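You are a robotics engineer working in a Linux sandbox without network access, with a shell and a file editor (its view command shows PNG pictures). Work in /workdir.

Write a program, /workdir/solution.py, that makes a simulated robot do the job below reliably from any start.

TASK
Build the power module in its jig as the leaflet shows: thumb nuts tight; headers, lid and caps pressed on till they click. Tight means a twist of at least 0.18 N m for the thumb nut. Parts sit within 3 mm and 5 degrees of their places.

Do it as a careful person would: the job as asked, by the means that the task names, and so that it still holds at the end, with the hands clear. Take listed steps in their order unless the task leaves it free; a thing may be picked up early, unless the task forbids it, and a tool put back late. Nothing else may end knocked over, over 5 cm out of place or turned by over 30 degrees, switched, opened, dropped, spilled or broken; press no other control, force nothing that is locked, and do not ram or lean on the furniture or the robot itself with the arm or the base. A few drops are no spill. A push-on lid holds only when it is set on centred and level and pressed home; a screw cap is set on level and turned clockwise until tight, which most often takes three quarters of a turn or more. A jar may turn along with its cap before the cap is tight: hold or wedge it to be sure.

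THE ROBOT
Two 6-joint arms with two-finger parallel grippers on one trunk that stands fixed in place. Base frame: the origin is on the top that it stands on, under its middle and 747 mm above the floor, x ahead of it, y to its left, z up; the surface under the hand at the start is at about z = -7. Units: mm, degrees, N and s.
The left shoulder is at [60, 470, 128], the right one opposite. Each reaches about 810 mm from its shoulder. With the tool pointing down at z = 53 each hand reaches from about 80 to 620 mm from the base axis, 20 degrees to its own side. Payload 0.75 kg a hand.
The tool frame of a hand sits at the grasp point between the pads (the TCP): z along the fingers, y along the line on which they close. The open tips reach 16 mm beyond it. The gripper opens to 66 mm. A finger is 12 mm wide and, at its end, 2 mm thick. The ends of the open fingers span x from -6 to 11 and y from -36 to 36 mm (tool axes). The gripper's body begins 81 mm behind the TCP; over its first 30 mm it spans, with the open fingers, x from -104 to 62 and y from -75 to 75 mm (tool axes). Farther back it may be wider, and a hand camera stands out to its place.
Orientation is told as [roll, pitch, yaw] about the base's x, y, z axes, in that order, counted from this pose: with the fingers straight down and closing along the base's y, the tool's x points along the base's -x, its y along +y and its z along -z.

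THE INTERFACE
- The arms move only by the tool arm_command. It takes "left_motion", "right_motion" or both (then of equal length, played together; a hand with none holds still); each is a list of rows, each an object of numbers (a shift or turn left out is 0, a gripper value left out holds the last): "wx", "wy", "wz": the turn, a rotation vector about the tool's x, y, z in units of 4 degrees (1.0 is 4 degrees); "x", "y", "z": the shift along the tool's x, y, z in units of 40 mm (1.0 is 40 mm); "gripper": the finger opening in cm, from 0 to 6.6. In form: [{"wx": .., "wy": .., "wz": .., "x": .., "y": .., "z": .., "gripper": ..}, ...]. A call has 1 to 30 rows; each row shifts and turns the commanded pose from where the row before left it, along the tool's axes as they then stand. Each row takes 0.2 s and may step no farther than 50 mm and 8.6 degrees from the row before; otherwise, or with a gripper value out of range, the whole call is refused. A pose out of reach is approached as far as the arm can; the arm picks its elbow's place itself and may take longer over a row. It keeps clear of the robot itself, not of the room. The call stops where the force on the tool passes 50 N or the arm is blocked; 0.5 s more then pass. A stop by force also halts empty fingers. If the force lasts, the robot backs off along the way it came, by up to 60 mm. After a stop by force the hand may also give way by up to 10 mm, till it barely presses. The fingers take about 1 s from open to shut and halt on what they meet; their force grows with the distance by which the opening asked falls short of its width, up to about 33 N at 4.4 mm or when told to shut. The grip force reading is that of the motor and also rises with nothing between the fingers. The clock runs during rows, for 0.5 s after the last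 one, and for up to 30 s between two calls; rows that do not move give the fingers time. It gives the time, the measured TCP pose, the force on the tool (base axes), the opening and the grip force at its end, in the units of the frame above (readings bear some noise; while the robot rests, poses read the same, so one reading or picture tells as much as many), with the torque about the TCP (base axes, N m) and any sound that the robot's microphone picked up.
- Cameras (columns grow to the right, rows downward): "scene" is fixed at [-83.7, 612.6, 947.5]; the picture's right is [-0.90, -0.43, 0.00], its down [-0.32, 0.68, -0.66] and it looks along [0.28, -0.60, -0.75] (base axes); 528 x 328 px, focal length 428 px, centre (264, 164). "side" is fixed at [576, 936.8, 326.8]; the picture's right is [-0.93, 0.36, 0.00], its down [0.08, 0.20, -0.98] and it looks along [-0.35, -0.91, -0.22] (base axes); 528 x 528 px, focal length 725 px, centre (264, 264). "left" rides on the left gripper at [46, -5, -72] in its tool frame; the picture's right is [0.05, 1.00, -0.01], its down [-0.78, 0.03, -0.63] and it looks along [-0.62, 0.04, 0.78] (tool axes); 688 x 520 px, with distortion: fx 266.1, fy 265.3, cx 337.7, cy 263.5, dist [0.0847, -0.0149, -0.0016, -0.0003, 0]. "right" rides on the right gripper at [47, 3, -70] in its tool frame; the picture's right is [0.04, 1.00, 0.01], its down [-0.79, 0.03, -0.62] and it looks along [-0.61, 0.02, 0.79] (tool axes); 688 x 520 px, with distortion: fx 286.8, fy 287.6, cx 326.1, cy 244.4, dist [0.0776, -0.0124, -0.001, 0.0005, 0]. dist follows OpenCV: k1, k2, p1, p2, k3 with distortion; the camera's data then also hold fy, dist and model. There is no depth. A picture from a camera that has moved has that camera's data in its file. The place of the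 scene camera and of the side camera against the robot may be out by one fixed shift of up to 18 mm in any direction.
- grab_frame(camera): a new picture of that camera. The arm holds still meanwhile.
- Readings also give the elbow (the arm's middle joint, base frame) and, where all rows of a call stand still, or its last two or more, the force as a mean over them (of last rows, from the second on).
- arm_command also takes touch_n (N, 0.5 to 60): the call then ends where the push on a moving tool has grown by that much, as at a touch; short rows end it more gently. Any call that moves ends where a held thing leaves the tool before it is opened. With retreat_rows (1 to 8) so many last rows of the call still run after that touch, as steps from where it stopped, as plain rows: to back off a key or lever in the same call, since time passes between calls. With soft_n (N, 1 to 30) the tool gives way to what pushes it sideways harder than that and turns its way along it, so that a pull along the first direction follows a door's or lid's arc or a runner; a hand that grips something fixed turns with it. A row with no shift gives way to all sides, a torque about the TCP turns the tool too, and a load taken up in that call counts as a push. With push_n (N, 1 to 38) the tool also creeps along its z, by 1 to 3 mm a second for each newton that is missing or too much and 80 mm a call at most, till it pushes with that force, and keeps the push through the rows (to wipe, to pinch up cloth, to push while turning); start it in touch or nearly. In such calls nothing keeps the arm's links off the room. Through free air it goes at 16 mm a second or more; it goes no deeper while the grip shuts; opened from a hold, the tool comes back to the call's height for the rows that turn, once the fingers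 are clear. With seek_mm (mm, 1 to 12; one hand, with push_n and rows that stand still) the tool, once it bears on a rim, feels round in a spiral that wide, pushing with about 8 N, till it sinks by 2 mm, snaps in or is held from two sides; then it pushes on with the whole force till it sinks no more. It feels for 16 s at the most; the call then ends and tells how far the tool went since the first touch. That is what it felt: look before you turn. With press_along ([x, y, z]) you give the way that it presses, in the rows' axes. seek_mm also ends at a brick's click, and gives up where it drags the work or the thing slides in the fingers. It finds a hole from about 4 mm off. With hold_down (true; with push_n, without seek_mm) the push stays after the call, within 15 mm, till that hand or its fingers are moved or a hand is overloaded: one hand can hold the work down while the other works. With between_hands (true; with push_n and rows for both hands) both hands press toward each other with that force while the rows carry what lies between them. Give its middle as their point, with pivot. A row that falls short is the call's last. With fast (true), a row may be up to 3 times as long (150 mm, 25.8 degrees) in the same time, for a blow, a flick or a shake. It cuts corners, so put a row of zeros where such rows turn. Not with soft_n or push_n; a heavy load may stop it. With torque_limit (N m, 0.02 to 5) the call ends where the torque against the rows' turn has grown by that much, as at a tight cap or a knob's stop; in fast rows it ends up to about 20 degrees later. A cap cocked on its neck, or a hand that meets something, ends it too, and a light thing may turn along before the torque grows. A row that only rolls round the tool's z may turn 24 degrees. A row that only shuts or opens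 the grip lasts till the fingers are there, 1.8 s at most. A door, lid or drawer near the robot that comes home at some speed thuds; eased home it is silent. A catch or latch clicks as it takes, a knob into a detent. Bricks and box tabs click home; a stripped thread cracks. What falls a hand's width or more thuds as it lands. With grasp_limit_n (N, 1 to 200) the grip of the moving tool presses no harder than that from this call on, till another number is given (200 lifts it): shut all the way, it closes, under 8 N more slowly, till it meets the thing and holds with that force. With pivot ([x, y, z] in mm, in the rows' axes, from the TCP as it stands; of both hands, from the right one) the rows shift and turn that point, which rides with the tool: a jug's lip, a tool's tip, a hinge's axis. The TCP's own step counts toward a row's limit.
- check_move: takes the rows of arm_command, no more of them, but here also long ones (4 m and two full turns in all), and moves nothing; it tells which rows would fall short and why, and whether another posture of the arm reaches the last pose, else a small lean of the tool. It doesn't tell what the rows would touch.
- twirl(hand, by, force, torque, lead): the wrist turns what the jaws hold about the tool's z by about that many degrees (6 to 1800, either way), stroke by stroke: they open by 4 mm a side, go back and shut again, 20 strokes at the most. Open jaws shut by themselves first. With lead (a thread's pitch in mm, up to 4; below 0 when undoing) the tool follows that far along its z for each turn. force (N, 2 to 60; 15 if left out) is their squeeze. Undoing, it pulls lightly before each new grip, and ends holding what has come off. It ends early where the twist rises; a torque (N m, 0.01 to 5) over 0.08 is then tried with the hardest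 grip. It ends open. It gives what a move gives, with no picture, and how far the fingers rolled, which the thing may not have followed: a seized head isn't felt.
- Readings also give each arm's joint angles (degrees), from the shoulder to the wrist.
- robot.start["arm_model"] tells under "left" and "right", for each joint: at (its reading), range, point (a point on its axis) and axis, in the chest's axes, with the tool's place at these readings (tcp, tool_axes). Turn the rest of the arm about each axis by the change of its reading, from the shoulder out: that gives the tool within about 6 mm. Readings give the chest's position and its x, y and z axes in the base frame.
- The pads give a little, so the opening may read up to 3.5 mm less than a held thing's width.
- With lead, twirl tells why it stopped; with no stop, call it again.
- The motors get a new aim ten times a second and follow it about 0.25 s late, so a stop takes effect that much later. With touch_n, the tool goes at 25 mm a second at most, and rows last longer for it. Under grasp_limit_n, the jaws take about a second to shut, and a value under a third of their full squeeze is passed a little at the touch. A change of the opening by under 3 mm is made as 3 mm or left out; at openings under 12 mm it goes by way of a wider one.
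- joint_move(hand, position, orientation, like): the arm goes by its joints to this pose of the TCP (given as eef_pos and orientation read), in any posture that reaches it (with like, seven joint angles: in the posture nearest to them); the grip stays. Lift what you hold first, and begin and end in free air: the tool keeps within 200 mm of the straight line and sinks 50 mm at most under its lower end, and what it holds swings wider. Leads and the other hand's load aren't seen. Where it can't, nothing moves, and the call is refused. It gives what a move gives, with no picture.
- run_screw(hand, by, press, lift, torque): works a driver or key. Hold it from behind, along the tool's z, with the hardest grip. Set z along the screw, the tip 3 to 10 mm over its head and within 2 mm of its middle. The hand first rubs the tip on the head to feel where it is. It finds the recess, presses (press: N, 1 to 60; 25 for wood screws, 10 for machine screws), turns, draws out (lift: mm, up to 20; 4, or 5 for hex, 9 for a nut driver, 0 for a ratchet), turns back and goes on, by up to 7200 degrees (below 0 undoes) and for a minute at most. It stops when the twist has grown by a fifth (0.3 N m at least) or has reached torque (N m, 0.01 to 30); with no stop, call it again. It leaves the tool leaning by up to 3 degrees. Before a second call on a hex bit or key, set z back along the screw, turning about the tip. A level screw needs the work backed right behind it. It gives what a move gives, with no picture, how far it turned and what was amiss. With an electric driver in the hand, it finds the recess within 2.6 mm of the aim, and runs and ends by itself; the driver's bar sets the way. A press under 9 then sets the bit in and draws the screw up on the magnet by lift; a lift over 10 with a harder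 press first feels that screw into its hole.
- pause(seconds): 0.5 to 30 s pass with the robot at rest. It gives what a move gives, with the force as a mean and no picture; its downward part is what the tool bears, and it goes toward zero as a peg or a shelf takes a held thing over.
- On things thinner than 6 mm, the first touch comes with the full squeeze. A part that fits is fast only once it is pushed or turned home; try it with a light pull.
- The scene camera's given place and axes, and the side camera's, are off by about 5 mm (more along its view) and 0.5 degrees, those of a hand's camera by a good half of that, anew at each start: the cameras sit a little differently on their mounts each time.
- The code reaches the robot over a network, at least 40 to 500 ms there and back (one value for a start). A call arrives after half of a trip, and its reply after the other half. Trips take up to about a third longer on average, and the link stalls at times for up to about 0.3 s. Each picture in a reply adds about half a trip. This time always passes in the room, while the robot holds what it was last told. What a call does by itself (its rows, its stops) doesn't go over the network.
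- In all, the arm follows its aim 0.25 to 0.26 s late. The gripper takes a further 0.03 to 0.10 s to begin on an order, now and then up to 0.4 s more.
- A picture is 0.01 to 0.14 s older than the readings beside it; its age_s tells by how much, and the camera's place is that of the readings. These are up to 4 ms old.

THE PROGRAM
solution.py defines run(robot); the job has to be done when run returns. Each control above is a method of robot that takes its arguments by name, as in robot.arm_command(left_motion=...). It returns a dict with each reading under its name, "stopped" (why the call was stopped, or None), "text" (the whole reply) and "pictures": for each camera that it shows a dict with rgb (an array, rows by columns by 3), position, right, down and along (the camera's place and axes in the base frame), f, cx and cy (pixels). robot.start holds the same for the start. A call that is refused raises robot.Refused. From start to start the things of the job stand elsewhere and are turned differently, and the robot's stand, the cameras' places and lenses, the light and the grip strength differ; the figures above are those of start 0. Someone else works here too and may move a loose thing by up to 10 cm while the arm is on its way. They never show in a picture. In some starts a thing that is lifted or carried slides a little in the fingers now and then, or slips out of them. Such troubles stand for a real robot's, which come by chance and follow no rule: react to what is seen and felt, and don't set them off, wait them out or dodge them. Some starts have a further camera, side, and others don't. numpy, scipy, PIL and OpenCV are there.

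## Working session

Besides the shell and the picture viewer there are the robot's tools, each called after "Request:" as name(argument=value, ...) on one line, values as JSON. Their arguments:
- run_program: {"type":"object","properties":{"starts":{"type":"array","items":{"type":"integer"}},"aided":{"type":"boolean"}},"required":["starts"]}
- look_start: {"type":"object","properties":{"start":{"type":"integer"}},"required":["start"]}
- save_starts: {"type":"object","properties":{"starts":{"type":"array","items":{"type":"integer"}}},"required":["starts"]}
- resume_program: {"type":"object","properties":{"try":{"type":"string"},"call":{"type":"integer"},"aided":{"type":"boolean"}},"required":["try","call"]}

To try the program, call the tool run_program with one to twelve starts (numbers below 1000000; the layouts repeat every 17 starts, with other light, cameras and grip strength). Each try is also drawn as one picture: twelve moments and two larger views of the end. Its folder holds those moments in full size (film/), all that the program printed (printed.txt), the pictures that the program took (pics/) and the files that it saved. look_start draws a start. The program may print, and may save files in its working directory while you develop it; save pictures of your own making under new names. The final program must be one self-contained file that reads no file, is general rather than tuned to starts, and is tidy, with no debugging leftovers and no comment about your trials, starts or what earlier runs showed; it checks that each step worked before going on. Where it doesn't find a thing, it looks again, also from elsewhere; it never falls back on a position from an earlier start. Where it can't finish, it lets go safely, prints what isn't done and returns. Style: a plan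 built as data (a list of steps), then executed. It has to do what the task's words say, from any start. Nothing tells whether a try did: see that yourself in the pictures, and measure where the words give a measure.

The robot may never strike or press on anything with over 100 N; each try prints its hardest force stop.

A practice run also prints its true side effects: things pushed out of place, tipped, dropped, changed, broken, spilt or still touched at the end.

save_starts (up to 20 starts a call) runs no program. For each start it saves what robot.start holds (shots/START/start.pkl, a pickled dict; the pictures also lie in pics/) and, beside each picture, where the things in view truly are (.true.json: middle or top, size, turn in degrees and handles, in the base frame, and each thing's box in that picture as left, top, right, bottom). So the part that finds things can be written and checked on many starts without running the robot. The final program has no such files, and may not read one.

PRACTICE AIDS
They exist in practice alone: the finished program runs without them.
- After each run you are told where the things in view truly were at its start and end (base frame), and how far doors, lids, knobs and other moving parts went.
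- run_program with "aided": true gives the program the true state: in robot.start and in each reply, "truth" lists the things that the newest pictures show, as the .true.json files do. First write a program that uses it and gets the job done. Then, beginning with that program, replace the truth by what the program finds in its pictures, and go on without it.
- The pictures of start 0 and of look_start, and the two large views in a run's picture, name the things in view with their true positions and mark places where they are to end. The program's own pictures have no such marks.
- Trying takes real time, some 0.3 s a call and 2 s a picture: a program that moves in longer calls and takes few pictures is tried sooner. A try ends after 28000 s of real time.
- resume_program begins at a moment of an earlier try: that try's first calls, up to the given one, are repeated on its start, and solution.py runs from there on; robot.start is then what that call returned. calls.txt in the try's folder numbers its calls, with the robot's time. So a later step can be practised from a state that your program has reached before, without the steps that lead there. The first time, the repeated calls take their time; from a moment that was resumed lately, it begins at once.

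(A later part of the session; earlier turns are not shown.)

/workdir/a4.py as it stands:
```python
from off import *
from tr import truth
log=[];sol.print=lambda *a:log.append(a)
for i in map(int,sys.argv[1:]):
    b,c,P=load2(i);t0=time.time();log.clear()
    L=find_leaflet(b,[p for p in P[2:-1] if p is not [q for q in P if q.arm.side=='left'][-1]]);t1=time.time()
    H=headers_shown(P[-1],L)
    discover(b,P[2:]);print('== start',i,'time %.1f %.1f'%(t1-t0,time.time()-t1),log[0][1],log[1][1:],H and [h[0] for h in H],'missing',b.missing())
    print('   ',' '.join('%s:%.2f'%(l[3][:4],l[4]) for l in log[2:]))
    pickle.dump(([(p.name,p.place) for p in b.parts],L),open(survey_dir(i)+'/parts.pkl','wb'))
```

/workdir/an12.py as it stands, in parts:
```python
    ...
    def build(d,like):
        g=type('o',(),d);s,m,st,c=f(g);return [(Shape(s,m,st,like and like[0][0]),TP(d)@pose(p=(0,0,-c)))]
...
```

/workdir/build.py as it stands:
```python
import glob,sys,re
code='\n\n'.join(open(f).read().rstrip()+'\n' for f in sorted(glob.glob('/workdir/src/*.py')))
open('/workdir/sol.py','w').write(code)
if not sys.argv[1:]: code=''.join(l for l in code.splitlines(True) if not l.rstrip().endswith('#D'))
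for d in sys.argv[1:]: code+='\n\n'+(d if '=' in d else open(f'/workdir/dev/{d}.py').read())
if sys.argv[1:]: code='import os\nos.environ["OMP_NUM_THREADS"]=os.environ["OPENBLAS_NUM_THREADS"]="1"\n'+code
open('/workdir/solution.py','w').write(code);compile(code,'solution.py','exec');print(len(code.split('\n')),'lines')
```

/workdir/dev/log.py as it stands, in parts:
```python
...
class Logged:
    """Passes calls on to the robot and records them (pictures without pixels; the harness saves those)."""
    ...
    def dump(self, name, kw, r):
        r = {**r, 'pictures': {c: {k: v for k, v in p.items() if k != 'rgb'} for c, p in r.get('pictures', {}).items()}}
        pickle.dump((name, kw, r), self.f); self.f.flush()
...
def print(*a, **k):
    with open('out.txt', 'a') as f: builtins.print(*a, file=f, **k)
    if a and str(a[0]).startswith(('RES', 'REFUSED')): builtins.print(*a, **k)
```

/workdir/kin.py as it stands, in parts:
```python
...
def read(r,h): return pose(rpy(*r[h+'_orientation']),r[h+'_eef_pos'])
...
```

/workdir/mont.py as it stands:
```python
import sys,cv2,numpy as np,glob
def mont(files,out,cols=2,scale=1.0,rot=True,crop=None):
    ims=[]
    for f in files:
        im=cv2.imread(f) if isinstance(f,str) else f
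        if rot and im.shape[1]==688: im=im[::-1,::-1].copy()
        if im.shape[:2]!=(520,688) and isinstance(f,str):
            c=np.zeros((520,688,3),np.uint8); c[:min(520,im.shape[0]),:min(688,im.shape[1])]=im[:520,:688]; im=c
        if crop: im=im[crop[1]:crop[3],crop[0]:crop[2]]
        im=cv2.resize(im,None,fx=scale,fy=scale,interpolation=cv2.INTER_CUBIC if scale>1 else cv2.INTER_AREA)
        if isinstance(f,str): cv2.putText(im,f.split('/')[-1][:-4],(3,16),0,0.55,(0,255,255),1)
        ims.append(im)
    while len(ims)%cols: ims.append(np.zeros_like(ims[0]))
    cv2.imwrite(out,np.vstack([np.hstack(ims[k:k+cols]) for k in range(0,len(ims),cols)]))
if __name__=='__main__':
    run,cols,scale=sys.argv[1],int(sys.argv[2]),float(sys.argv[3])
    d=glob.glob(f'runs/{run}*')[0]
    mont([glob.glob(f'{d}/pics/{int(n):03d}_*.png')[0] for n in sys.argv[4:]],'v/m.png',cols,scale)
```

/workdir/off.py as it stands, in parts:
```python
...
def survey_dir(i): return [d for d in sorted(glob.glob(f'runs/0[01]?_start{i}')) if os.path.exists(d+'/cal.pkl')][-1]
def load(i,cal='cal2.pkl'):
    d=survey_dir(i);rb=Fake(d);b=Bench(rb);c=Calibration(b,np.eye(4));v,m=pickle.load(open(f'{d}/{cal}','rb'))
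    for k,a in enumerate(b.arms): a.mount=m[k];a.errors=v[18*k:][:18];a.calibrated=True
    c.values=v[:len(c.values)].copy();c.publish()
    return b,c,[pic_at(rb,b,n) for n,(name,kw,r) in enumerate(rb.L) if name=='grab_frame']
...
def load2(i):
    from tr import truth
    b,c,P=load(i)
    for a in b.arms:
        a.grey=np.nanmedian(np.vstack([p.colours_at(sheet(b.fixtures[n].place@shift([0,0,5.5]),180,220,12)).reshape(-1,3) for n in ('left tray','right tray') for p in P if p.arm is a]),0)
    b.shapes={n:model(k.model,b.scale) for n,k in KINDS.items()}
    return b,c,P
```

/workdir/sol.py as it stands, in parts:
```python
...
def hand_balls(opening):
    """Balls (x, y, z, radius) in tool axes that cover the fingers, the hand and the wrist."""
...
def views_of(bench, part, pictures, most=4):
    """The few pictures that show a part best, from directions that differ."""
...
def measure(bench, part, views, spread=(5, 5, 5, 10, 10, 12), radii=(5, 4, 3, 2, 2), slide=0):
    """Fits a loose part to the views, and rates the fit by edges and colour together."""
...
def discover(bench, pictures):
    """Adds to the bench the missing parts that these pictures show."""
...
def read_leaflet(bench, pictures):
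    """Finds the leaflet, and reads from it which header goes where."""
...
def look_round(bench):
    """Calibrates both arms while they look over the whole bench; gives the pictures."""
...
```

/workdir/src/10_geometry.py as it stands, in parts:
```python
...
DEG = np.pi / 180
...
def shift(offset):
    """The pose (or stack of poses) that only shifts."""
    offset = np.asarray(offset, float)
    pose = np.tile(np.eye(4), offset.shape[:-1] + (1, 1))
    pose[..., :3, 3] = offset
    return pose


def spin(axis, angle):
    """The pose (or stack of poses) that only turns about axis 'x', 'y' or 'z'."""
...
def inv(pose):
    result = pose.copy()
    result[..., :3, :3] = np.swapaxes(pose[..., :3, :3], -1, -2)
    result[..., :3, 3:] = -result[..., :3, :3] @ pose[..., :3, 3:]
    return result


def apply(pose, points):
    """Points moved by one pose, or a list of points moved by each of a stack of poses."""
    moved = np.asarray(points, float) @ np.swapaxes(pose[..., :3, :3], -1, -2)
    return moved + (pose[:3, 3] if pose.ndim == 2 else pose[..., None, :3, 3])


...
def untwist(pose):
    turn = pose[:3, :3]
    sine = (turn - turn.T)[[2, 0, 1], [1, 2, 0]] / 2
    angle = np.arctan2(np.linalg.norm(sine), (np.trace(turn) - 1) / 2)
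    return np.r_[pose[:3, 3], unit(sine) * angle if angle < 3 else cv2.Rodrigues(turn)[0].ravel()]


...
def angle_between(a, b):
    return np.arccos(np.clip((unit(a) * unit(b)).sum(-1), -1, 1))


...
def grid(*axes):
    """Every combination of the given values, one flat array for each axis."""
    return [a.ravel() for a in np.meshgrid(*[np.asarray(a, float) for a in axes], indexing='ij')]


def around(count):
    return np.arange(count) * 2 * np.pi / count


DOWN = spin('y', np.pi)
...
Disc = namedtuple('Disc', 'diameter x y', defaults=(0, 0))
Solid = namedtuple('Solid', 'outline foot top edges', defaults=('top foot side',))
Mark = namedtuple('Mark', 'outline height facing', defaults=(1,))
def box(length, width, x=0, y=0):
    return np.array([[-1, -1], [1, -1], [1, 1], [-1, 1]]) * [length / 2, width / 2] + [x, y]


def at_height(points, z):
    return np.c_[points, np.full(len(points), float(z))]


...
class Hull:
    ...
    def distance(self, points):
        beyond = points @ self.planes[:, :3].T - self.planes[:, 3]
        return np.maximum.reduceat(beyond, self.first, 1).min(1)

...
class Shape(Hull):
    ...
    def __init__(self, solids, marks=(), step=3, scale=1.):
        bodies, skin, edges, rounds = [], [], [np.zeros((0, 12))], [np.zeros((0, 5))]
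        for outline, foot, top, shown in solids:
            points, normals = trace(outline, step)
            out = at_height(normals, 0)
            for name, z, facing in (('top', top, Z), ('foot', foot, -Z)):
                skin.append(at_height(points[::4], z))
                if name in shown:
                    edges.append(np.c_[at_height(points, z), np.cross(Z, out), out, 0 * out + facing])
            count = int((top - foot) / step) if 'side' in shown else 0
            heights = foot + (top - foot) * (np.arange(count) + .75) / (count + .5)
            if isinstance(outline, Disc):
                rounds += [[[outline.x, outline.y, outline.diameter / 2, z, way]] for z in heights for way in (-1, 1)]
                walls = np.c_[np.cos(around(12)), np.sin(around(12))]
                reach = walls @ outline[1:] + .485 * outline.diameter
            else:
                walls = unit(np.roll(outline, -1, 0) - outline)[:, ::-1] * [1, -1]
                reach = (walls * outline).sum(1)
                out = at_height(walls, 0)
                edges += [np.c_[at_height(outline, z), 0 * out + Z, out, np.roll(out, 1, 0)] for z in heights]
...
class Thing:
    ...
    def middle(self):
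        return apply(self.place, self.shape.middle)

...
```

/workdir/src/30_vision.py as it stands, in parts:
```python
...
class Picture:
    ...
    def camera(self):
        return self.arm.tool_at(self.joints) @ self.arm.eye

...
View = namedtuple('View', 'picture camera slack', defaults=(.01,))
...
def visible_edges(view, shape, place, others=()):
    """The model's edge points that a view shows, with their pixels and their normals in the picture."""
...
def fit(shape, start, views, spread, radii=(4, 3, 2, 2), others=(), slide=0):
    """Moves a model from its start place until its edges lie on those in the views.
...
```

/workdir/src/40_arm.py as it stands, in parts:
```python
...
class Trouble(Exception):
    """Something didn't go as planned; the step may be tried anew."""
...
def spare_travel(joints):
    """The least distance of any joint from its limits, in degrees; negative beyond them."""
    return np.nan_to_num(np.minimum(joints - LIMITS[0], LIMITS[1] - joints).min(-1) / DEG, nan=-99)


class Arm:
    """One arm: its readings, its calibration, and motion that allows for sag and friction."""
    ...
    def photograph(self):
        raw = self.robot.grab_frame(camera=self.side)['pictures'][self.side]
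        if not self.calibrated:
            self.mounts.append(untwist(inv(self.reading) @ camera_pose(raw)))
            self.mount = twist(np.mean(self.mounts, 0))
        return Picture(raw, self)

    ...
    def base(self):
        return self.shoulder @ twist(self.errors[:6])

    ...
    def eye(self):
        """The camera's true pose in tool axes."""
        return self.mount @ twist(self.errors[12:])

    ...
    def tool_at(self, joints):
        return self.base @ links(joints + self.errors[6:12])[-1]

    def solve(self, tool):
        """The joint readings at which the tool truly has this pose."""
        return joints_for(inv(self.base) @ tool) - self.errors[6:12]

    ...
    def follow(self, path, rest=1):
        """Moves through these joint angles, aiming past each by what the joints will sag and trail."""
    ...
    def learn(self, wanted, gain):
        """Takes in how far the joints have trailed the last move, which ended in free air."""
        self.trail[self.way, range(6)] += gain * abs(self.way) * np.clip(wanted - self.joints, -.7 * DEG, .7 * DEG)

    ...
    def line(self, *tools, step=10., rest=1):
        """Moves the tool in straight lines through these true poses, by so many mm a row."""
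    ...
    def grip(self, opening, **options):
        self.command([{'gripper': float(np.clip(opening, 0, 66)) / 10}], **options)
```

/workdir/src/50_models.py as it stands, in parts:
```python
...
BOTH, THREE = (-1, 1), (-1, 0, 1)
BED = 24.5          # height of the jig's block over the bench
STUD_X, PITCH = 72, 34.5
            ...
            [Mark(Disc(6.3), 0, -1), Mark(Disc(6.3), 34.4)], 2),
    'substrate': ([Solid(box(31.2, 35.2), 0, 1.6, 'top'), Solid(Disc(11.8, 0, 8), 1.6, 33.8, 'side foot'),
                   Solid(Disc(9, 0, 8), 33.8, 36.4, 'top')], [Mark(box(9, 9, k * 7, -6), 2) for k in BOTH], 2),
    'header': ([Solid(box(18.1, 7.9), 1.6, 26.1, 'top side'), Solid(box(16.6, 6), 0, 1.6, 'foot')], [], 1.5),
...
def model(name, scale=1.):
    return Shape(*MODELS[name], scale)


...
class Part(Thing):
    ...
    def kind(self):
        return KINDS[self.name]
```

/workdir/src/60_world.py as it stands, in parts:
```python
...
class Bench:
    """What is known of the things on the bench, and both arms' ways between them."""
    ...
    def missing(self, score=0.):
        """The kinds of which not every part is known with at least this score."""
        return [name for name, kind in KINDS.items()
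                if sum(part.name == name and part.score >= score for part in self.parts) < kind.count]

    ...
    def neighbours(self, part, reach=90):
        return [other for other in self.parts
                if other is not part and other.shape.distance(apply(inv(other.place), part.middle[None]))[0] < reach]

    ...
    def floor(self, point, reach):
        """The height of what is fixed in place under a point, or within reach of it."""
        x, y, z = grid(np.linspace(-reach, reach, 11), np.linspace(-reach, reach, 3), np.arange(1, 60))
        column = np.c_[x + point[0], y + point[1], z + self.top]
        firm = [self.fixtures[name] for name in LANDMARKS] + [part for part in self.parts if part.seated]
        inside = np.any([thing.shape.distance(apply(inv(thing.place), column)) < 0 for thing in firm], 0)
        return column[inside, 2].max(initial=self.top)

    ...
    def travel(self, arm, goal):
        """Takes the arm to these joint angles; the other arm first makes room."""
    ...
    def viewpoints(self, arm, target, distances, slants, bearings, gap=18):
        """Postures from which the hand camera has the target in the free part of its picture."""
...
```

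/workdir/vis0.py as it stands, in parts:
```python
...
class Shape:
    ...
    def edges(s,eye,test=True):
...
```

```bash
cd /workdir
cat > src/80_grasping.py <<'E'
# ---------------------------------------------------------------- choosing a grasp

PAD = np.array([3.6, 0, 12])        # where the fingers bear on a part, in tool axes
ALL_ROUND, LEANS = np.arange(0, 360, 15), np.arange(-60, 61, 7.5)

# How a model may be taken: its width there, the hand's turns about its upright, the points between the pads, the leans.
GRIPS = {
    'plate': [(53.8, (0, 180), [(x, 0, z) for x in (0, -8, 8) for z in (0, 2, 4.2)], LEANS[5:-5])],
    'housing': [(54, (0, 180), [(x, 0, z) for x in (0, -17, 17) for z in (8, 12)], LEANS[5:-5])],
    'nut': [(26.4, ALL_ROUND, [(0, 0, 27.5)], LEANS)],
    'substrate': [(11.8, ALL_ROUND, [(0, 8, 26)], LEANS)],
    'header': [(18.1, (90, 270), [(0, y, 19) for y in (0, -1, 1, -2, 2, -3, 3, -4, 4)], LEANS),
               (7.9, (0, 180), [(0, 0, 19)], LEANS)],
    'lid': [(41.5, (0, 180), [(x, 0, z) for x in (-17.25, 17.25) for z in (11.5, 13.5)], LEANS[5:-5])],
    'cap': [(18.9, ALL_ROUND, [(0, 0, z) for z in (7, 9)], LEANS)],
}
Grasp = namedtuple('Grasp', 'cost arm hold width target')      # hold: the part's pose in tool axes


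def holds_of(bench, part):
    """Every way to hold a part: its poses in tool axes, the widths, and how much each is disliked."""
    holds, widths, dislike = [], [], []
    for width, turns, points, leans in GRIPS[part.kind.model]:
        turn, point, lean = grid(turns, range(len(points)), leans)
        at = np.array(points)[point.astype(int)]
        holds.append(inv(shift(at * bench.scale) @ spin('z', turn * DEG) @ spin('y', lean * DEG) @ DOWN @ shift(-PAD)))
        widths.append(0 * turn + width * bench.scale)
        dislike.append(np.linalg.norm((at - points[0]) * [.03, .3, .3], axis=1))
    return np.vstack(holds), np.concatenate(widths), np.concatenate(dislike)


def strain(arm, tools):
    """How awkward these tool poses are for an arm; infinite where it can't come to them or leave them."""
    spare = np.min([spare_travel(arm.solve(poses))
                    for poses in (shift(-8 * Z) @ tools, shift(45 * Z) @ tools, tools @ shift(-55 * Z))], 0)
    lean = angle_between(tools[..., :3, 2], -Z) / DEG
    return np.where(spare > 2, (lean / 25) ** 2 + (np.maximum(20 - spare, 0) / 8) ** 2, np.inf)


def crowding(bench, tools, opening, part):
    """How near the hand comes to other things at these poses and on its way there; infinite if it touches."""
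    balls = hand_balls(min(opening, 66))
    body = balls[balls[:, 3] > 4]
    balls = np.vstack([balls, body - [0, 0, 28, 0], body - [0, 0, 55, 0]])
    gaps = bench.distance(apply(tools, balls[:, :3]), [part]) - balls[:, 3] - np.clip(-balls[:, 2] / 16, 0, 6)
    return np.where(gaps.min(1) > 0, (np.maximum(4 - gaps, 0) ** 2).sum(1) / 60, np.inf)


def best_grasp(bench, part, targets, place=None):
    """The best way to take a part from its place to any one of the targets; None if there is none."""
    holds, widths, dislike = holds_of(bench, part)
    picks = (part.place if place is None else place) @ inv(holds)
    slope = abs(picks[:, 2, 1])
    cost = np.where((slope < .42) & (picks[:, 2, 2] < -.5), dislike + 10 * slope ** 2, np.inf)
    for width in set(widths):
        usable = np.isfinite(cost) & (widths == width)
        cost[usable] += crowding(bench, picks[usable], width + 12, part)
    puts = targets @ inv(holds)[:, None]
    costs = np.array([(cost + strain(arm, picks))[:, None] + strain(arm, puts) for arm in bench.arms])
    best = None
    for index in zip(*np.unravel_index(np.argsort(costs, None)[:1500], costs.shape)):
        if costs[index] >= (best.cost if best else np.inf):
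            break
        arm, hold, target = index
        total = costs[index] + crowding(bench, puts[hold, target][None], widths[hold] + 8, part)[0]
        if total < (best.cost if best else np.inf):
            best = Grasp(total, bench.arms[arm], holds[hold], widths[hold], targets[target])
    return best


def turned(part, place):
    """All places that are as good as this one, by the part's symmetry."""
    return place @ spin('z', around(part.kind.symmetry))


def nearest_turn(part, place):
    """Of the places as good as this one, that which is turned most like the part now."""
    turn = inv(place) @ part.place
    angle, notch = np.arctan2(turn[1, 0] - turn[0, 1], turn[0, 0] + turn[1, 1]), 2 * np.pi / part.kind.symmetry
    return place @ spin('z', angle if part.kind.symmetry > 2 else notch * round(angle / notch))


def level_across(part):
    """Turns a round part about its own axis, which changes nothing, so that its y axis lies level."""
    if part.kind.symmetry > 2:
        part.place = part.place @ spin('z', np.arctan2(part.place[2, 1], part.place[2, 0]))
E
python3 build.py; cat > a7.py <<'E'
from off import *
def seats(b):
    s=b.scale;J=b.fixtures['jig'].place;f=lambda x,y,z:J@shift(np.array([x,y,z+BED])*s)
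    return [('plate',f(0,0,0),0),('housing',f(0,0,4),0)]+[('nut',f(k*72,0,10),5) for k in BOTH]+[('substrate',f(k*PITCH,6.5,4),0) for k in THREE]+[(n+' header',f(k*PITCH,-20.4,12),0) for k,n in zip(THREE,('blue','green','yellow'))]+[('lid',f(0,6.3,12),12)]+[('cap',f(k*PITCH,14.5,28),0) for k in THREE]
if __name__=='__main__':
  for i in map(int,sys.argv[1:]):
    b,c,P=load2(i);L,leaf=pickle.load(open(survey_dir(i)+'/parts.pkl','rb'));b.parts=[Part(n,b.shapes[n],T) for n,T in L];b.fixtures['leaflet']=Thing('leaflet',model('leaflet'),leaf);b.unknown_height=0;o=[];t0=time.time()
    for n,S,h in seats(b):
        C=[p for p in b.parts if p.name==n and not p.seated]
        if not C: continue
        p=C[0];level_across(p);g=best_grasp(b,p,turned(p,shift(h*Z)@S))
        if g:
            a,t=p.place@inv(g.hold),g.target@inv(g.hold)
            o.append('%s %s%.1f %d/%d%s'%(n[:4],g.arm.side[0],g.cost,angle_between(a[:3,2],-Z)/DEG,angle_between(t[:3,2],-Z)/DEG,'' if abs(a[2,0])<.3 else 'u' if a[2,0]>0 else 'd'))
        else: o.append('%s NONE %s'%(n[:4],p.middle.round()))
        p.place=S;p.seated=True
    print(i,'%.1fs'%(time.time()-t0),' | '.join(o))
E
python3 a7.py 0 1 2 3 4 5 6 7 8 9 10 12 13
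```

```text
1260 lines
0 1.1s plat l0.2 7/7 | hous l0.1 2/7 | nut r7.7 47/45d | nut NONE [ 390. -217.    4.] | subs r0.0 0/0 | subs r0.0 0/0 | subs r1.3 11/15 | blue NONE [  43. -146.   -4.] | gree NONE [ 311. -328.    3.] | yell NONE [   3. -193.   -4.] | lid l0.8 2/7 | cap r0.5 0/0 | cap r1.3 7/7 | cap r1.2 15/15
1 0.9s plat l0.0 0/0 | hous l0.2 7/0 | nut r6.6 45/45d | nut r11.2 33/60d | subs r0.0 0/0 | subs r0.0 0/0 | subs r0.0 0/0 | blue NONE [431. -43.  -5.] | gree r12.8 44/45u | yell NONE [ 224. -256.    2.] | lid l0.7 0/0 | cap r0.1 0/0 | cap r0.6 7/7 | cap r0.0 0/0
2 1.0s plat l0.0 0/0 | hous l0.1 6/0 | nut l7.6 29/60d | nut r6.8 38/52d | subs r0.2 7/7 | subs r0.0 0/0 | subs r0.0 0/0 | blue NONE [448. -87.   5.] | gree NONE [173.  41.   1.] | yell NONE [ 558. -258.    1.] | lid l0.7 0/0 | cap r0.3 7/7 | cap l0.3 0/0 | cap r0.0 0/0
3 0.8s plat l0.0 0/0 | hous r0.9 11/0 | nut r8.4 32/60d | nut r8.5 33/60d | subs r0.2 0/0 | subs r0.0 0/0 | blue NONE [ 133. -252.   -1.] | gree r13.4 52/37d | yell r5.0 39/30d | lid l1.0 0/0 | cap r0.0 0/0 | cap r0.4 7/7 | cap r0.3 7/7
4 1.3s plat l0.2 7/7 | hous l2.5 13/0 | nut NONE [  87. -279.   11.] | nut r6.7 37/52u | subs r0.0 0/0 | subs r0.0 0/0 | subs r0.0 0/0 | blue NONE [119. -62.   2.] | gree NONE [  55. -152.    3.] | yell NONE [ 196. -175.    9.] | lid l0.7 5/0 | cap r0.4 0/0 | cap r0.1 0/0 | cap r0.3 0/0
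5 1.0s plat l0.0 0/0 | hous l0.0 0/0 | nut r6.5 45/45d | nut r8.3 40/52d | subs r0.0 0/0 | subs r0.0 0/0 | subs r0.0 0/0 | blue NONE [ 182. -407.    2.] | gree NONE [220. -91.   1.] | yell NONE [ 500. -219.    7.] | lid l1.5 0/0 | cap r0.3 0/0 | cap l0.5 7/7 | cap r0.6 7/7
6 1.4s plat l0.0 0/0 | hous l0.2 0/0 | nut r8.4 39/52u | nut r6.6 45/45d | subs r0.2 7/7 | subs r0.8 7/7 | subs r0.0 0/0 | blue NONE [ 425. -430.   -4.] | gree NONE [ 433. -387.   -3.] | yell r12.3 52/37d | lid l1.1 0/0 | cap r0.7 7/7 | cap l0.1 0/0 | cap r0.1 0/0
7 1.1s plat l0.1 0/0 | hous l0.1 7/0 | nut r6.4 44/45d | nut l8.1 53/37d | subs l0.0 0/0 | subs r0.3 7/7 | subs r0.1 0/0 | blue NONE [207.  28.  -3.] | gree NONE [289. -90.  -2.] | yell r10.7 47/45d | lid l0.6 0/0 | cap l0.6 0/0 | cap r0.5 7/7 | cap r2.8 23/22u
8 1.0s plat l0.0 0/0 | hous l0.1 6/0 | nut r8.6 33/60u | nut r6.5 44/45d | subs r1.6 22/22u | subs l0.3 7/7 | subs r0.2 7/7 | blue NONE [ 217. -392.    4.] | gree r8.2 44/45d | yell NONE [ 151. -225.    3.] | lid l1.2 9/7 | cap l0.3 0/0 | cap r1.1 14/15 | cap l0.3 0/0
9 0.8s plat l0.0 0/0 | hous r0.7 7/7 | nut r9.4 33/60u | nut l6.6 36/52d | subs r0.2 7/7 | subs r0.0 0/0 | subs r0.0 0/0 | blue NONE [ 474. -111.   -6.] | gree NONE [ 516. -181.   -5.] | yell NONE [ 132. -245.   -4.] | lid l0.6 0/0 | cap r0.2 7/7 | cap r0.1 0/0 | cap r6.9 43/45u
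10 1.1s plat l0.0 0/0 | hous l1.0 10/0 | nut r8.8 34/60d | nut l7.0 37/52d | subs r0.7 14/15 | subs l0.0 0/0 | subs r0.0 0/0 | blue l8.7 44/45d | gree r8.7 37/52u | yell r8.2 52/37d | lid l0.6 0/0 | cap r1.4 14/15 | cap r0.4 7/7 | cap r0.4 0/0
12 1.0s plat l0.0 0/0 | hous l0.4 7/0 | nut r6.7 45/45d | nut r7.5 46/45d | subs r0.6 7/7 | subs r0.0 0/0 | subs r0.2 7/7 | blue r8.0 44/45d | gree r7.4 45/45d | yell NONE [482. -20.  -4.] | lid l0.7 3/0 | cap l0.1 0/0 | cap l1.5 15/15 | cap r0.0 0/0
13 1.0s plat l0.0 0/0 | hous l0.3 2/0 | nut l6.7 37/52d | nut r6.5 44/45d | subs r2.1 27/22u | subs r0.3 7/7 | subs r0.0 0/0 | blue NONE [ 372. -285.    5.] | gree r8.4 44/45u | yell NONE [349. -89.   4.] | cap l0.3 7/7 | cap r0.4 7/7 | cap r0.1 0/0
```

```bash
cd /workdir && cat > a8.py <<'E'
from a7 import *
for i in (0,2,4,5,9):
    b,c,P=load2(i);L,leaf=pickle.load(open(survey_dir(i)+'/parts.pkl','rb'));b.parts=[Part(n,b.shapes[n],T) for n,T in L];b.fixtures['leaflet']=Thing('leaflet',model('leaflet'),leaf);b.unknown_height=0
    print(i,'above floor',[(p.name[:4],round(float(min(q[2]-b.floor(q,0) for q in apply(p.place,p.shape.skin))),1)) for p in b.parts])
    for n,S,h in seats(b):
        p=[p for p in b.parts if p.name==n and not p.seated][0]
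        if 'header' in n:
            H,W,D=holds_of(b,p);k=p.place@inv(H);u=(abs(k[:,2,1])<.42)&(k[:,2,2]<-.5)&(W>10);k,H=k[u],H[u];t=(turned(p,S)@inv(H)[:,None]).reshape(-1,4,4)
            d=p.middle-b.arms[1].base[:3,3]
            print('  ',n,'dist %d axis %d'%(np.hypot(*d[:2]),angle_between(d*[1,1,0],p.place[:3,2])/DEG),len(k),'free',np.isfinite(crowding(b,k,30,p)).sum(),'reach',[np.isfinite(strain(a,k)).sum() for a in b.arms],'put',np.isfinite(crowding(b,t,26,p)).sum(),[np.isfinite(strain(a,t)).sum() for a in b.arms])
        p.place=S;p.seated=True
E
python3 a8.py | sed 's/np.int64//g'
```

```text
0 above floor [('subs', 1.7), ('cap', -0.7), ('lid', -4.9), ('blue', -1.0), ('cap', -0.7), ('gree', 1.2), ('nut', 0.0), ('cap', -0.2), ('plat', 0.9), ('yell', -0.4), ('subs', 1.5), ('nut', -0.8), ('subs', 1.8), ('hous', -0.3)]
   blue header dist 325 axis 35 72 free 0 reach [(72), (72)] put 9 [(72), (144)]
   green header dist 289 axis 32 90 free 0 reach [(0), (90)] put 70 [(90), (180)]
   yellow header dist 283 axis 161 72 free 7 reach [(0), (36)] put 4 [(72), (144)]
2 above floor [('nut', -0.1), ('cap', 0.1), ('lid', -0.7), ('gree', 0.1), ('cap', -0.5), ('blue', -0.1), ('subs', 1.0), ('cap', 0.2), ('yell', -0.0), ('plat', 1.2), ('nut', 0.6), ('subs', 1.9), ('subs', 0.5), ('hous', 0.5)]
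   blue header dist 544 axis 100 126 free 0 reach [(0), (126)] put 68 [(252), (126)]
   green header dist 522 axis 71 90 free 0 reach [(90), (20)] put 68 [(180), (90)]
   yellow header dist 541 axis 113 90 free 14 reach [(0), (90)] put 36 [(180), (91)]
4 above floor [('blue', -0.4), ('lid', -0.4), ('subs', 0.9), ('yell', 1.2), ('nut', -0.1), ('plat', 8.1), ('hous', 0.7), ('nut', 0.3), ('cap', -0.3), ('cap', 0.4), ('gree', 0.5), ('subs', 1.9), ('subs', 0.9), ('cap', -0.2)]
   blue header dist 411 axis 86 90 free 0 reach [(90), (90)] put 0 [(180), (90)]
   green header dist 317 axis 71 72 free 4 reach [(0), (54)] put 24 [(144), (72)]
   yellow header dist 323 axis 56 90 free 6 reach [(90), (90)] put 0 [(180), (126)]
5 above floor [('nut', -0.8), ('subs', 0.9), ('gree', -0.2), ('cap', -0.5), ('cap', -0.3), ('nut', 0.5), ('subs', 2.5), ('cap', -0.3), ('lid', -0.8), ('plat', 1.2), ('subs', 1.6), ('yell', 1.6), ('blue', 0.4), ('hous', 0.5)]
   blue header dist 137 axis 2 90 free 17 reach [(0), (45)] put 37 [(180), (90)]
   green header dist 412 axis 135 90 free 0 reach [(0), (90)] put 81 [(164), (103)]
   yellow header dist 506 axis 56 54 free 9 reach [(0), (0)] put 54 [(54), (54)]
9 above floor [('lid', -0.5), ('hous', -0.8), ('nut', 0.7), ('subs', 2.1), ('yell', 0.4), ('nut', -0.6), ('cap', 0.9), ('blue', -1.3), ('subs', 1.7), ('cap', 0.6), ('subs', 1.7), ('gree', -0.5), ('cap', -0.2), ('plat', 8.0)]
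   blue header dist 550 axis 135 90 free 6 reach [(0), (90)] put 27 [(180), (90)]
   green header dist 540 axis 40 90 free 0 reach [(0), (0)] put 74 [(162), (90)]
   yellow header dist 239 axis 165 90 free 3 reach [(0), (0)] put 35 [(118), (106)]
```

```bash
cd /workdir && cat > a9.py <<'E'
from a7 import *
i=2
b,c,P=load2(i);L,leaf=pickle.load(open(survey_dir(i)+'/parts.pkl','rb'));b.parts=[Part(n,b.shapes[n],T) for n,T in L];b.fixtures['leaflet']=Thing('leaflet',model('leaflet'),leaf);b.unknown_height=0
for n in ('green header','blue header'):
    p=[p for p in b.parts if p.name==n][0]
    H,W,D=holds_of(b,p);k=p.place@inv(H);u=(abs(k[:,2,1])<.42)&(k[:,2,2]<-.5)&(W>10);k,H=k[u],H[u]
    balls=hand_balls(30);g=b.distance(apply(k,balls[:,:3]),[p])-balls[:,3]
    for j in np.argsort(-g.min(1))[:5]: q=apply(k[j],balls[g[j].argmin(),:3]);print(angle_between(k[j,:3,2],-Z)/DEG,g[j].min(),balls[g[j].argmin()],q,b.top,apply(inv(b.fixtures['jig'].place),q))
E
python3 a9.py
```

```text
29.932658489346952 2.391005727467742 [-1.2 16.9 15.7  0. ] [179.8   58.65  -0.75] -3.144115168073319 [-37.96 -64.96   2.39]
29.932658489346952 2.341107971149504 [  8.5 -16.9  15.7   0. ] [179.89  58.66  -0.8 ] -3.144115168073319 [-37.95 -64.87   2.34]
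37.432606504224516 2.0761700680339095 [  8.5 -16.9  15.7   0. ] [179.13  58.59  -1.07] -3.144115168073319 [-38.05 -65.62   2.08]
37.432606504224495 1.542517726021984 [-7.5 23.7  0.  -0. ] [192.88  66.76   7.62] -3.144115168073319 [-43.   -50.42  10.76]
29.932658489346952 1.3935488608951223 [-1.2 16.9 15.7  0. ] [179.8   58.65  -1.75] -3.144115168073319 [-37.96 -64.95   1.39]
10.348301602708913 4.064714033191649 [ 11. -64. -85.  19.] [525.11 -70.67  97.98] -3.144115168073319 [163.98 243.56 101.13]
10.348301602708913 3.592207600311781 [ 11. -64. -85.  19.] [525.21 -71.04  97.06] -3.144115168073319 [164.37 243.57 100.21]
10.348301602708913 3.119701167431913 [ 11. -64. -85.  19.] [525.31 -71.42  96.14] -3.144115168073319 [164.75 243.59  99.29]
10.348301602708913 2.647194734552045 [ 11. -64. -85.  19.] [525.4  -71.79  95.23] -3.144115168073319 [165.14 243.6   98.37]
10.348301602708913 2.1746883016721767 [ 11. -64. -85.  19.] [525.5  -72.17  94.31] -3.144115168073319 [165.53 243.61  97.45]
```

```bash
cd /workdir && python3 - <<'E'
s=open('src/10_geometry.py').read()
s=s.replace("""                    edges.append(np.c_[at_height(points, z), np.cross(Z, out), out, 0 * out + facing])
""","""                    edges.append(np.c_[at_height(points, z), np.cross(Z, out), out, 0 * out + facing])
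                if 'outline' in shown:
                    edges.append(np.c_[at_height(points, z), np.cross(Z, out), np.tile(-facing[2] * out + .08 * Z, 2)])
""")
open('src/10_geometry.py','w').write(s)
s=open('src/50_models.py').read()
s=s.replace("""Solid(box(31.2, 35.2), 0, 1.6, 'top'), Solid(Disc(11.8, 0, 8), 1.6, 33.8, 'side foot'),
                   Solid(Disc(9, 0, 8), 33.8, 36.4, 'top')], [Mark(box(9, 9, k * 7, -6), 2) for k in BOTH], 2),""","""Solid(box(31.2, 35.2), 0, 2, 'outline'), Solid(Disc(11.8, 0, 8), 2, 34, 'side foot'),
                   Solid(Disc(9, 0, 8), 34, 36.7, 'top')], [Mark(box(9, 9, k * 7, -6), 2.4) for k in BOTH], 2),""")
open('src/50_models.py','w').write(s)
E
cat > src/85_handling.py <<'E'
# ---------------------------------------------------------------- taking a part and setting it down

WEIGHTS = {'plate': 2.7, 'housing': .5, 'nut': .6, 'lid': .5, 'substrate': .35}


def come_down(arm, tool, point, tolerance, tries=4, height=9):
    """Lowers the tool onto a pose in free air, anew if need be, until a point of it lands within tolerance.

    Every joint comes from the same side each time, so that its friction is alike and can be learnt.
    """
    goal = arm.solve(tool)
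    back = arm.solve(shift(height * Z) @ tool) - goal
    back = np.where(back < 0, -1, 1) * np.maximum(abs(back), np.array([.3, .35, .5, .5, .5, .9]) * DEG)
    back[[0, 5]] = abs(back[[0, 5]])
    for attempt in range(tries):
        count = int(np.linalg.norm(arm.tool[:3, 3] - tool[:3, 3]) / 18) + 1
        arm.follow(np.vstack([np.linspace(arm.joints, goal + back, count + 1)[1:], goal + np.outer([1, .6, .25, 0], back)]))
        miss = apply(arm.tool, point) - apply(tool, point)
        print('    down', miss, (arm.joints - goal) / DEG)  #D
        if np.linalg.norm(miss * [1, 1, .6]) < tolerance * (1 + attempt / 6):
            break
        arm.learn(goal, .9 if attempt == 0 else .6)
    return miss


def aligned_view(bench, picture):
    """The view of a picture, its camera shifted by what the jig and the parts on it tell."""
    view, information, pull = View(picture, picture.camera), np.eye(3), np.zeros(3)
    things = [bench.fixtures['jig']] + bench.neighbours(bench.fixtures['jig'], 130)
    for thing in things:
        if thing.name == 'jig' or thing.name == 'housing' and thing.seated:
            others = [other for other in things if other is not thing]
            found = fit(thing.shape, thing.place, [view], (1.5, 1.5, 1, .01, .01, .01), (4, 3, 2), others)
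            print('    align', thing.name, round(found.score, 2), found.count, found.place[:3, 3] - thing.place[:3, 3])  #D
            if found.score > .6:
                information = information + found.information[:3, :3] / 10
                pull += found.information[:3, :3] / 10 @ (thing.place - found.place)[:3, 3]
    return View(picture, shift(np.linalg.solve(information, pull)) @ view.camera, .1)


def close_look(bench, arm, part, count):
    """Pictures of a part from near by, each from another side."""
    size, pictures = np.linalg.norm(part.shape.high - part.shape.low), []
    postures = bench.viewpoints(arm, part.middle, 120 + size * np.array([.5, 1.2]), (0, 20, 40), around(8))
    sides = (arm.tool_at(postures) @ arm.eye)[:, :3, 3] - part.middle
    for _ in range(min(count, len(postures))):
        apart = np.min([0 * sides[:, 0] + .9] + [angle_between(sides, old.camera[:3, 3] - part.middle) for old in pictures], 0)
        bench.travel(arm, postures[np.argmin(abs(postures - arm.joints).max(1) + np.linalg.norm(sides, axis=1) / 80 - 4 * apart)])
        pictures.append(arm.photograph())
    return pictures


def rest_on_floor(bench, part):
    """Takes out a small error in a loose part's height, by setting it on what lies under it."""
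    skin = apply(part.place, part.shape.skin)
    lowest = skin[skin[:, 2] < skin[:, 2].min() + 1.5]
    floor = max(bench.floor(point, 0) for point in lowest[::1 + len(lowest) // 6])
    gap = lowest[:, 2].mean() - floor
    if abs(gap) < 2:
        part.place = shift(-.7 * gap * Z) @ part.place


def pick(bench, part, grasp, pictures):
    """Takes a part, after a last look at it from just before it."""
    arm = grasp.arm
    bench.travel(arm, arm.solve(part.place @ inv(grasp.hold) @ shift(-50 * Z)))
    picture = arm.photograph()
    still_there = measure(bench, part, [View(picture, picture.camera)], (2, 2, 1, 2, 2, 3), (4, 3, 2))
    print('  last look', robot_n(), round(still_there.score, 2), untwist(inv(part.place) @ still_there.place) / U6)  #D
    snap('last', picture, part.shape, still_there.place)  #D
    if still_there.score < .45:
        bench.parts.remove(part)
        raise Trouble(f'the {part.name} is no longer where it was')
    part.place = measure(bench, part, views_of(bench, part, pictures + [picture]), (2, 2, 2, 3, 3, 4), (3, 2, 2)).place
    rest_on_floor(bench, part)
    arm.grip(grasp.width + 12)
    tool = part.place @ inv(grasp.hold)
    arm.line(shift(9 * Z) @ tool @ shift(-8 * Z), step=14, rest=0)
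    come_down(arm, tool, PAD, 1.2, 3)
    before = arm.tool
    arm.grip(0, grasp_limit_n=200 if part.name == 'plate' else 25)
    print('  gripped', robot_n(), arm.opening, 'of', round(grasp.width, 1), arm.reply[arm.side + '_gripper_force'], untwist(inv(before) @ arm.tool) / U6)  #D
    if not -5 < arm.opening - grasp.width < 2:
        arm.grip(grasp.width + 12)
        arm.line(tool @ shift(-50 * Z))
        raise Trouble(f'the fingers missed the {part.name}')
    hold = shift(apply(inv(arm.tool) @ tool, PAD) * [1, 0, 1] - PAD) @ grasp.hold
    bench.held, arm.payload = (part, hold), WEIGHTS.get(part.name, 0.)
    arm.line(shift(40 * Z) @ arm.tool)


def measure_in_hand(bench, arm, picture):
    """Finds how the held part sits in the fingers."""
    part, hold = bench.held
    view = View(picture, arm.eye)
    found = fit(part.shape, hold, [view], (1.5, .5, 1.5, 1.5, 4, 1.5), (6, 4, 3, 2, 2))
    print('  in hand', robot_n(), round(found.score, 2), found.count, apply(found.place, part.shape.middle) - apply(hold, part.shape.middle), untwist(found.place @ inv(hold))[3:] / DEG)  #D
    snap('hand', picture, part.shape, found.place, arm.eye)  #D
    bench.held = part, found.place
    part.place = arm.tool @ found.place


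def sight_seat(bench, arm, seat):
    """Where the held part has to go, in the arm's own reckoning, from one picture of both."""
    picture = arm.photograph()
    measure_in_hand(bench, arm, picture)
    return nearest_turn(bench.held[0], picture.camera @ inv(aligned_view(bench, picture).camera) @ seat)


def lower(bench, arm, distance):
    """Lowers the held part; gives how far it fell short."""
    goal = shift(-distance * Z) @ arm.tool
    arm.line(goal, step=3)
    bench.held[0].place = arm.tool @ bench.held[1]
    print('    lower', round(distance, 1), arm.tool[:3, 3] - goal[:3, 3], arm.reply[arm.side + '_wrist_force'])  #D
    return arm.tool[2, 3] - goal[2, 3]


def insert(bench, grasp, entry, let_go):
    """Lowers the held part into its seat, which it enters at height entry, down to height let_go."""
    arm, part = grasp.arm, bench.held[0]
    bench.travel(arm, arm.solve(shift((entry + 20) * Z) @ grasp.target @ inv(bench.held[1])))
    seat = sight_seat(bench, arm, grasp.target)
    for attempt in range(4):
        hold = bench.held[1]
        come_down(arm, shift((entry + 2) * Z) @ seat @ inv(hold), hold[:3, 3], .45, 5)
        seat = sight_seat(bench, arm, grasp.target)
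        print('  over seat', untwist(inv(seat) @ part.place) / U6)  #D
        if np.linalg.norm((part.place - seat)[:2, 3]) > .7 + .2 * attempt:
            continue
        if lower(bench, arm, min(part.place[2, 3] - seat[2, 3] - let_go, 8)) < 3:
            lower(bench, arm, part.place[2, 3] - seat[2, 3] - let_go + 3 * (let_go == 0))
        print('  lowered', untwist(inv(seat) @ part.place) / U6)  #D
        if part.place[2, 3] - seat[2, 3] < entry - 2.5:
            return
        sight_seat(bench, arm, grasp.target)  #D
        if DEV.get('nostall'): return  #D
        lower(bench, arm, -12)
        seat = sight_seat(bench, arm, grasp.target)
    raise Trouble(f'the {part.name} does not go into its seat')


def release(bench, arm, width):
    part, bench.held, arm.payload = bench.held[0], None, 0.
    arm.grip(width + 8)
    arm.line(arm.tool @ shift(-45 * Z))
    return part
E
cat > dev/state.py <<'E'
DEV = {}
U6 = np.array([1, 1, 1, DEG, DEG, DEG])
def robot_n(): return '#%d' % ROBOT.n
def _state(self): return {k: v for k, v in self.__dict__.items() if k != 'robot'}
def draw(p, items, k=2, camera=None, others=()):
    im = cv2.resize(p.rgb[..., ::-1], None, fx=k, fy=k, interpolation=cv2.INTER_CUBIC)
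    return im
def snap(tag, p, shape, place, camera=None, size=300):
    u = visible_edges(View(p, p.camera if camera is None else camera), shape, place)[1]
    if not len(u): return
    c = (u.min(0) + u.max(0)) / 2; r = np.ptp(u, axis=0).max() * .6 + 25; k = size / 2 / r
    M = np.array([[-k, 0, size / 2 + k * c[0]], [0, -k, size / 2 + k * c[1]]])
    im = cv2.warpAffine(np.ascontiguousarray(p.rgb[..., ::-1]), M, (size, size), flags=cv2.INTER_CUBIC)
    for q in u @ M[:, :2].T + M[:, 2]: cv2.circle(im, tuple(np.rint(q * 16).astype(int)), 9, (255, 0, 255), -1, cv2.LINE_AA, 4)
    cv2.putText(im, '%d %s' % (ROBOT.n, tag), (3, 14), 0, .5, (0, 255, 255))
    os.makedirs('snaps', exist_ok=True); cv2.imwrite('snaps/%04d_%d_%s.jpg' % (ROBOT.n, len(os.listdir('snaps')), tag), im, [1, 92])
class _P(pickle.Pickler):
    def persistent_id(self, o):
        if o is ROBOT: return 'ROBOT'
        if isinstance(o, type) and globals().get(o.__name__) is o and o.__module__ == Arm.__module__: return o.__name__
class _U(pickle.Unpickler):
    def persistent_load(self, k): return globals()[k]
def save_state(*things):
    with open('state_%04d.pkl' % ROBOT.n, 'wb') as f: _P(f).dump(things)
    print('STATE', ROBOT.n, 'clock', ROBOT.clock, 'cpu', round(time.process_time()))
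def load_state(path):
    ROBOT.n = int(path[-8:-4])
    return _U(open('/workdir/' + path, 'rb')).load()
E
cat > dev/t1.py <<'E'
def look_seated(bench, arm, part, seat):
    arm.grip(66)
    views = [aligned_view(bench, p) for p in close_look(bench, arm, part, 2)]
    f = fit(part.shape, part.place, views, (2, 2, 5, 3, 3, 3), (6, 4, 3, 2, 2), bench.neighbours(part)); part.place = f.place; part.seated = True
    J = bench.fixtures['jig'].place
    print('RES', part.name, robot_n(), 'seated %.2f' % f.score, untwist(inv(nearest_turn(part, seat)) @ f.place) / U6, 'nominal', apply(inv(J), f.place[:3, 3]) / bench.scale - BED * Z)
    for v in views: snap('seat', v.picture, part.shape, f.place, v.camera)
def run(robot):
    global ROBOT
    robot = ROBOT = Logged(robot)
    bench = Bench(robot)
    pictures = look_round(bench); headers = read_leaflet(bench, pictures); discover(bench, pictures)
    print('RES', headers, bench.missing(), bench.scale)
    bench.unknown_height = 0; save_state(bench, headers)
    # data on the headers' ends
    for part in [p for p in bench.parts if 'header' in p.name]:
        arm = min(bench.arms, key=lambda a: np.linalg.norm(a.base[:3, 3] - part.middle)); pics = []
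        b = np.arctan2(part.place[1, 2], part.place[0, 2])
        for slants, bearing in (((50, 40, 30), b), ((0, 10), b), ((50, 40, 30), b + np.pi)):
            V = bench.viewpoints(arm, part.middle, (115, 135, 160), slants, bearing + np.array([0, .3, -.3]), 10)
            if not len(V): continue
            E = (arm.tool_at(V) @ arm.eye)[:, :3, 3] - part.middle
            bench.travel(arm, V[np.argmin(np.linalg.norm(E, axis=1) / 50 + 4 * abs(angle_between(E, Z) - slants[0] * DEG) + .3 * abs(V - arm.joints).max(1))])
            pics.append(arm.photograph()); print('HEADERVIEW', part.name, robot.n)
        if len(pics) > 1: part.place = measure(bench, part, [View(p, p.camera, .4) for p in pics], (2, 2, 2, 4, 4, 4)).place
    save_state(bench, headers)
    J, s = bench.fixtures['jig'].place, bench.scale
    DEV['nostall'] = 1
    for name, at, entry in (('plate', (0, 0, 0), 20.5), ('housing', (0, 0, 4), 16.5), ('nut', (72, 0, 10), 10.5)):
        print('==', name)
        seat = J @ shift((np.array(at) + BED * Z) * s); best = None
        for part in [p for p in bench.parts if p.name == name]:
            level_across(part); g = best_grasp(bench, part, turned(part, seat))
            if g and (not best or g.cost < best[1].cost): best = part, g
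        if not best: break
        part, grasp = best; arm = grasp.arm
        pics = close_look(bench, arm, part, 2)
        f = measure(bench, part, views_of(bench, part, pics), (2, 2, 2, 4, 4, 4)); print('  close', f.score, untwist(inv(part.place) @ f.place) / U6); part.place = f.place
        pick(bench, part, grasp, pics)
        insert(bench, grasp, entry * s, 0)
        save_state(bench, headers, grasp)
        release(bench, arm, grasp.width)
        look_seated(bench, arm, part, seat); save_state(bench, headers)
E
python3 build.py log state t1
```

```text
1521 lines
```

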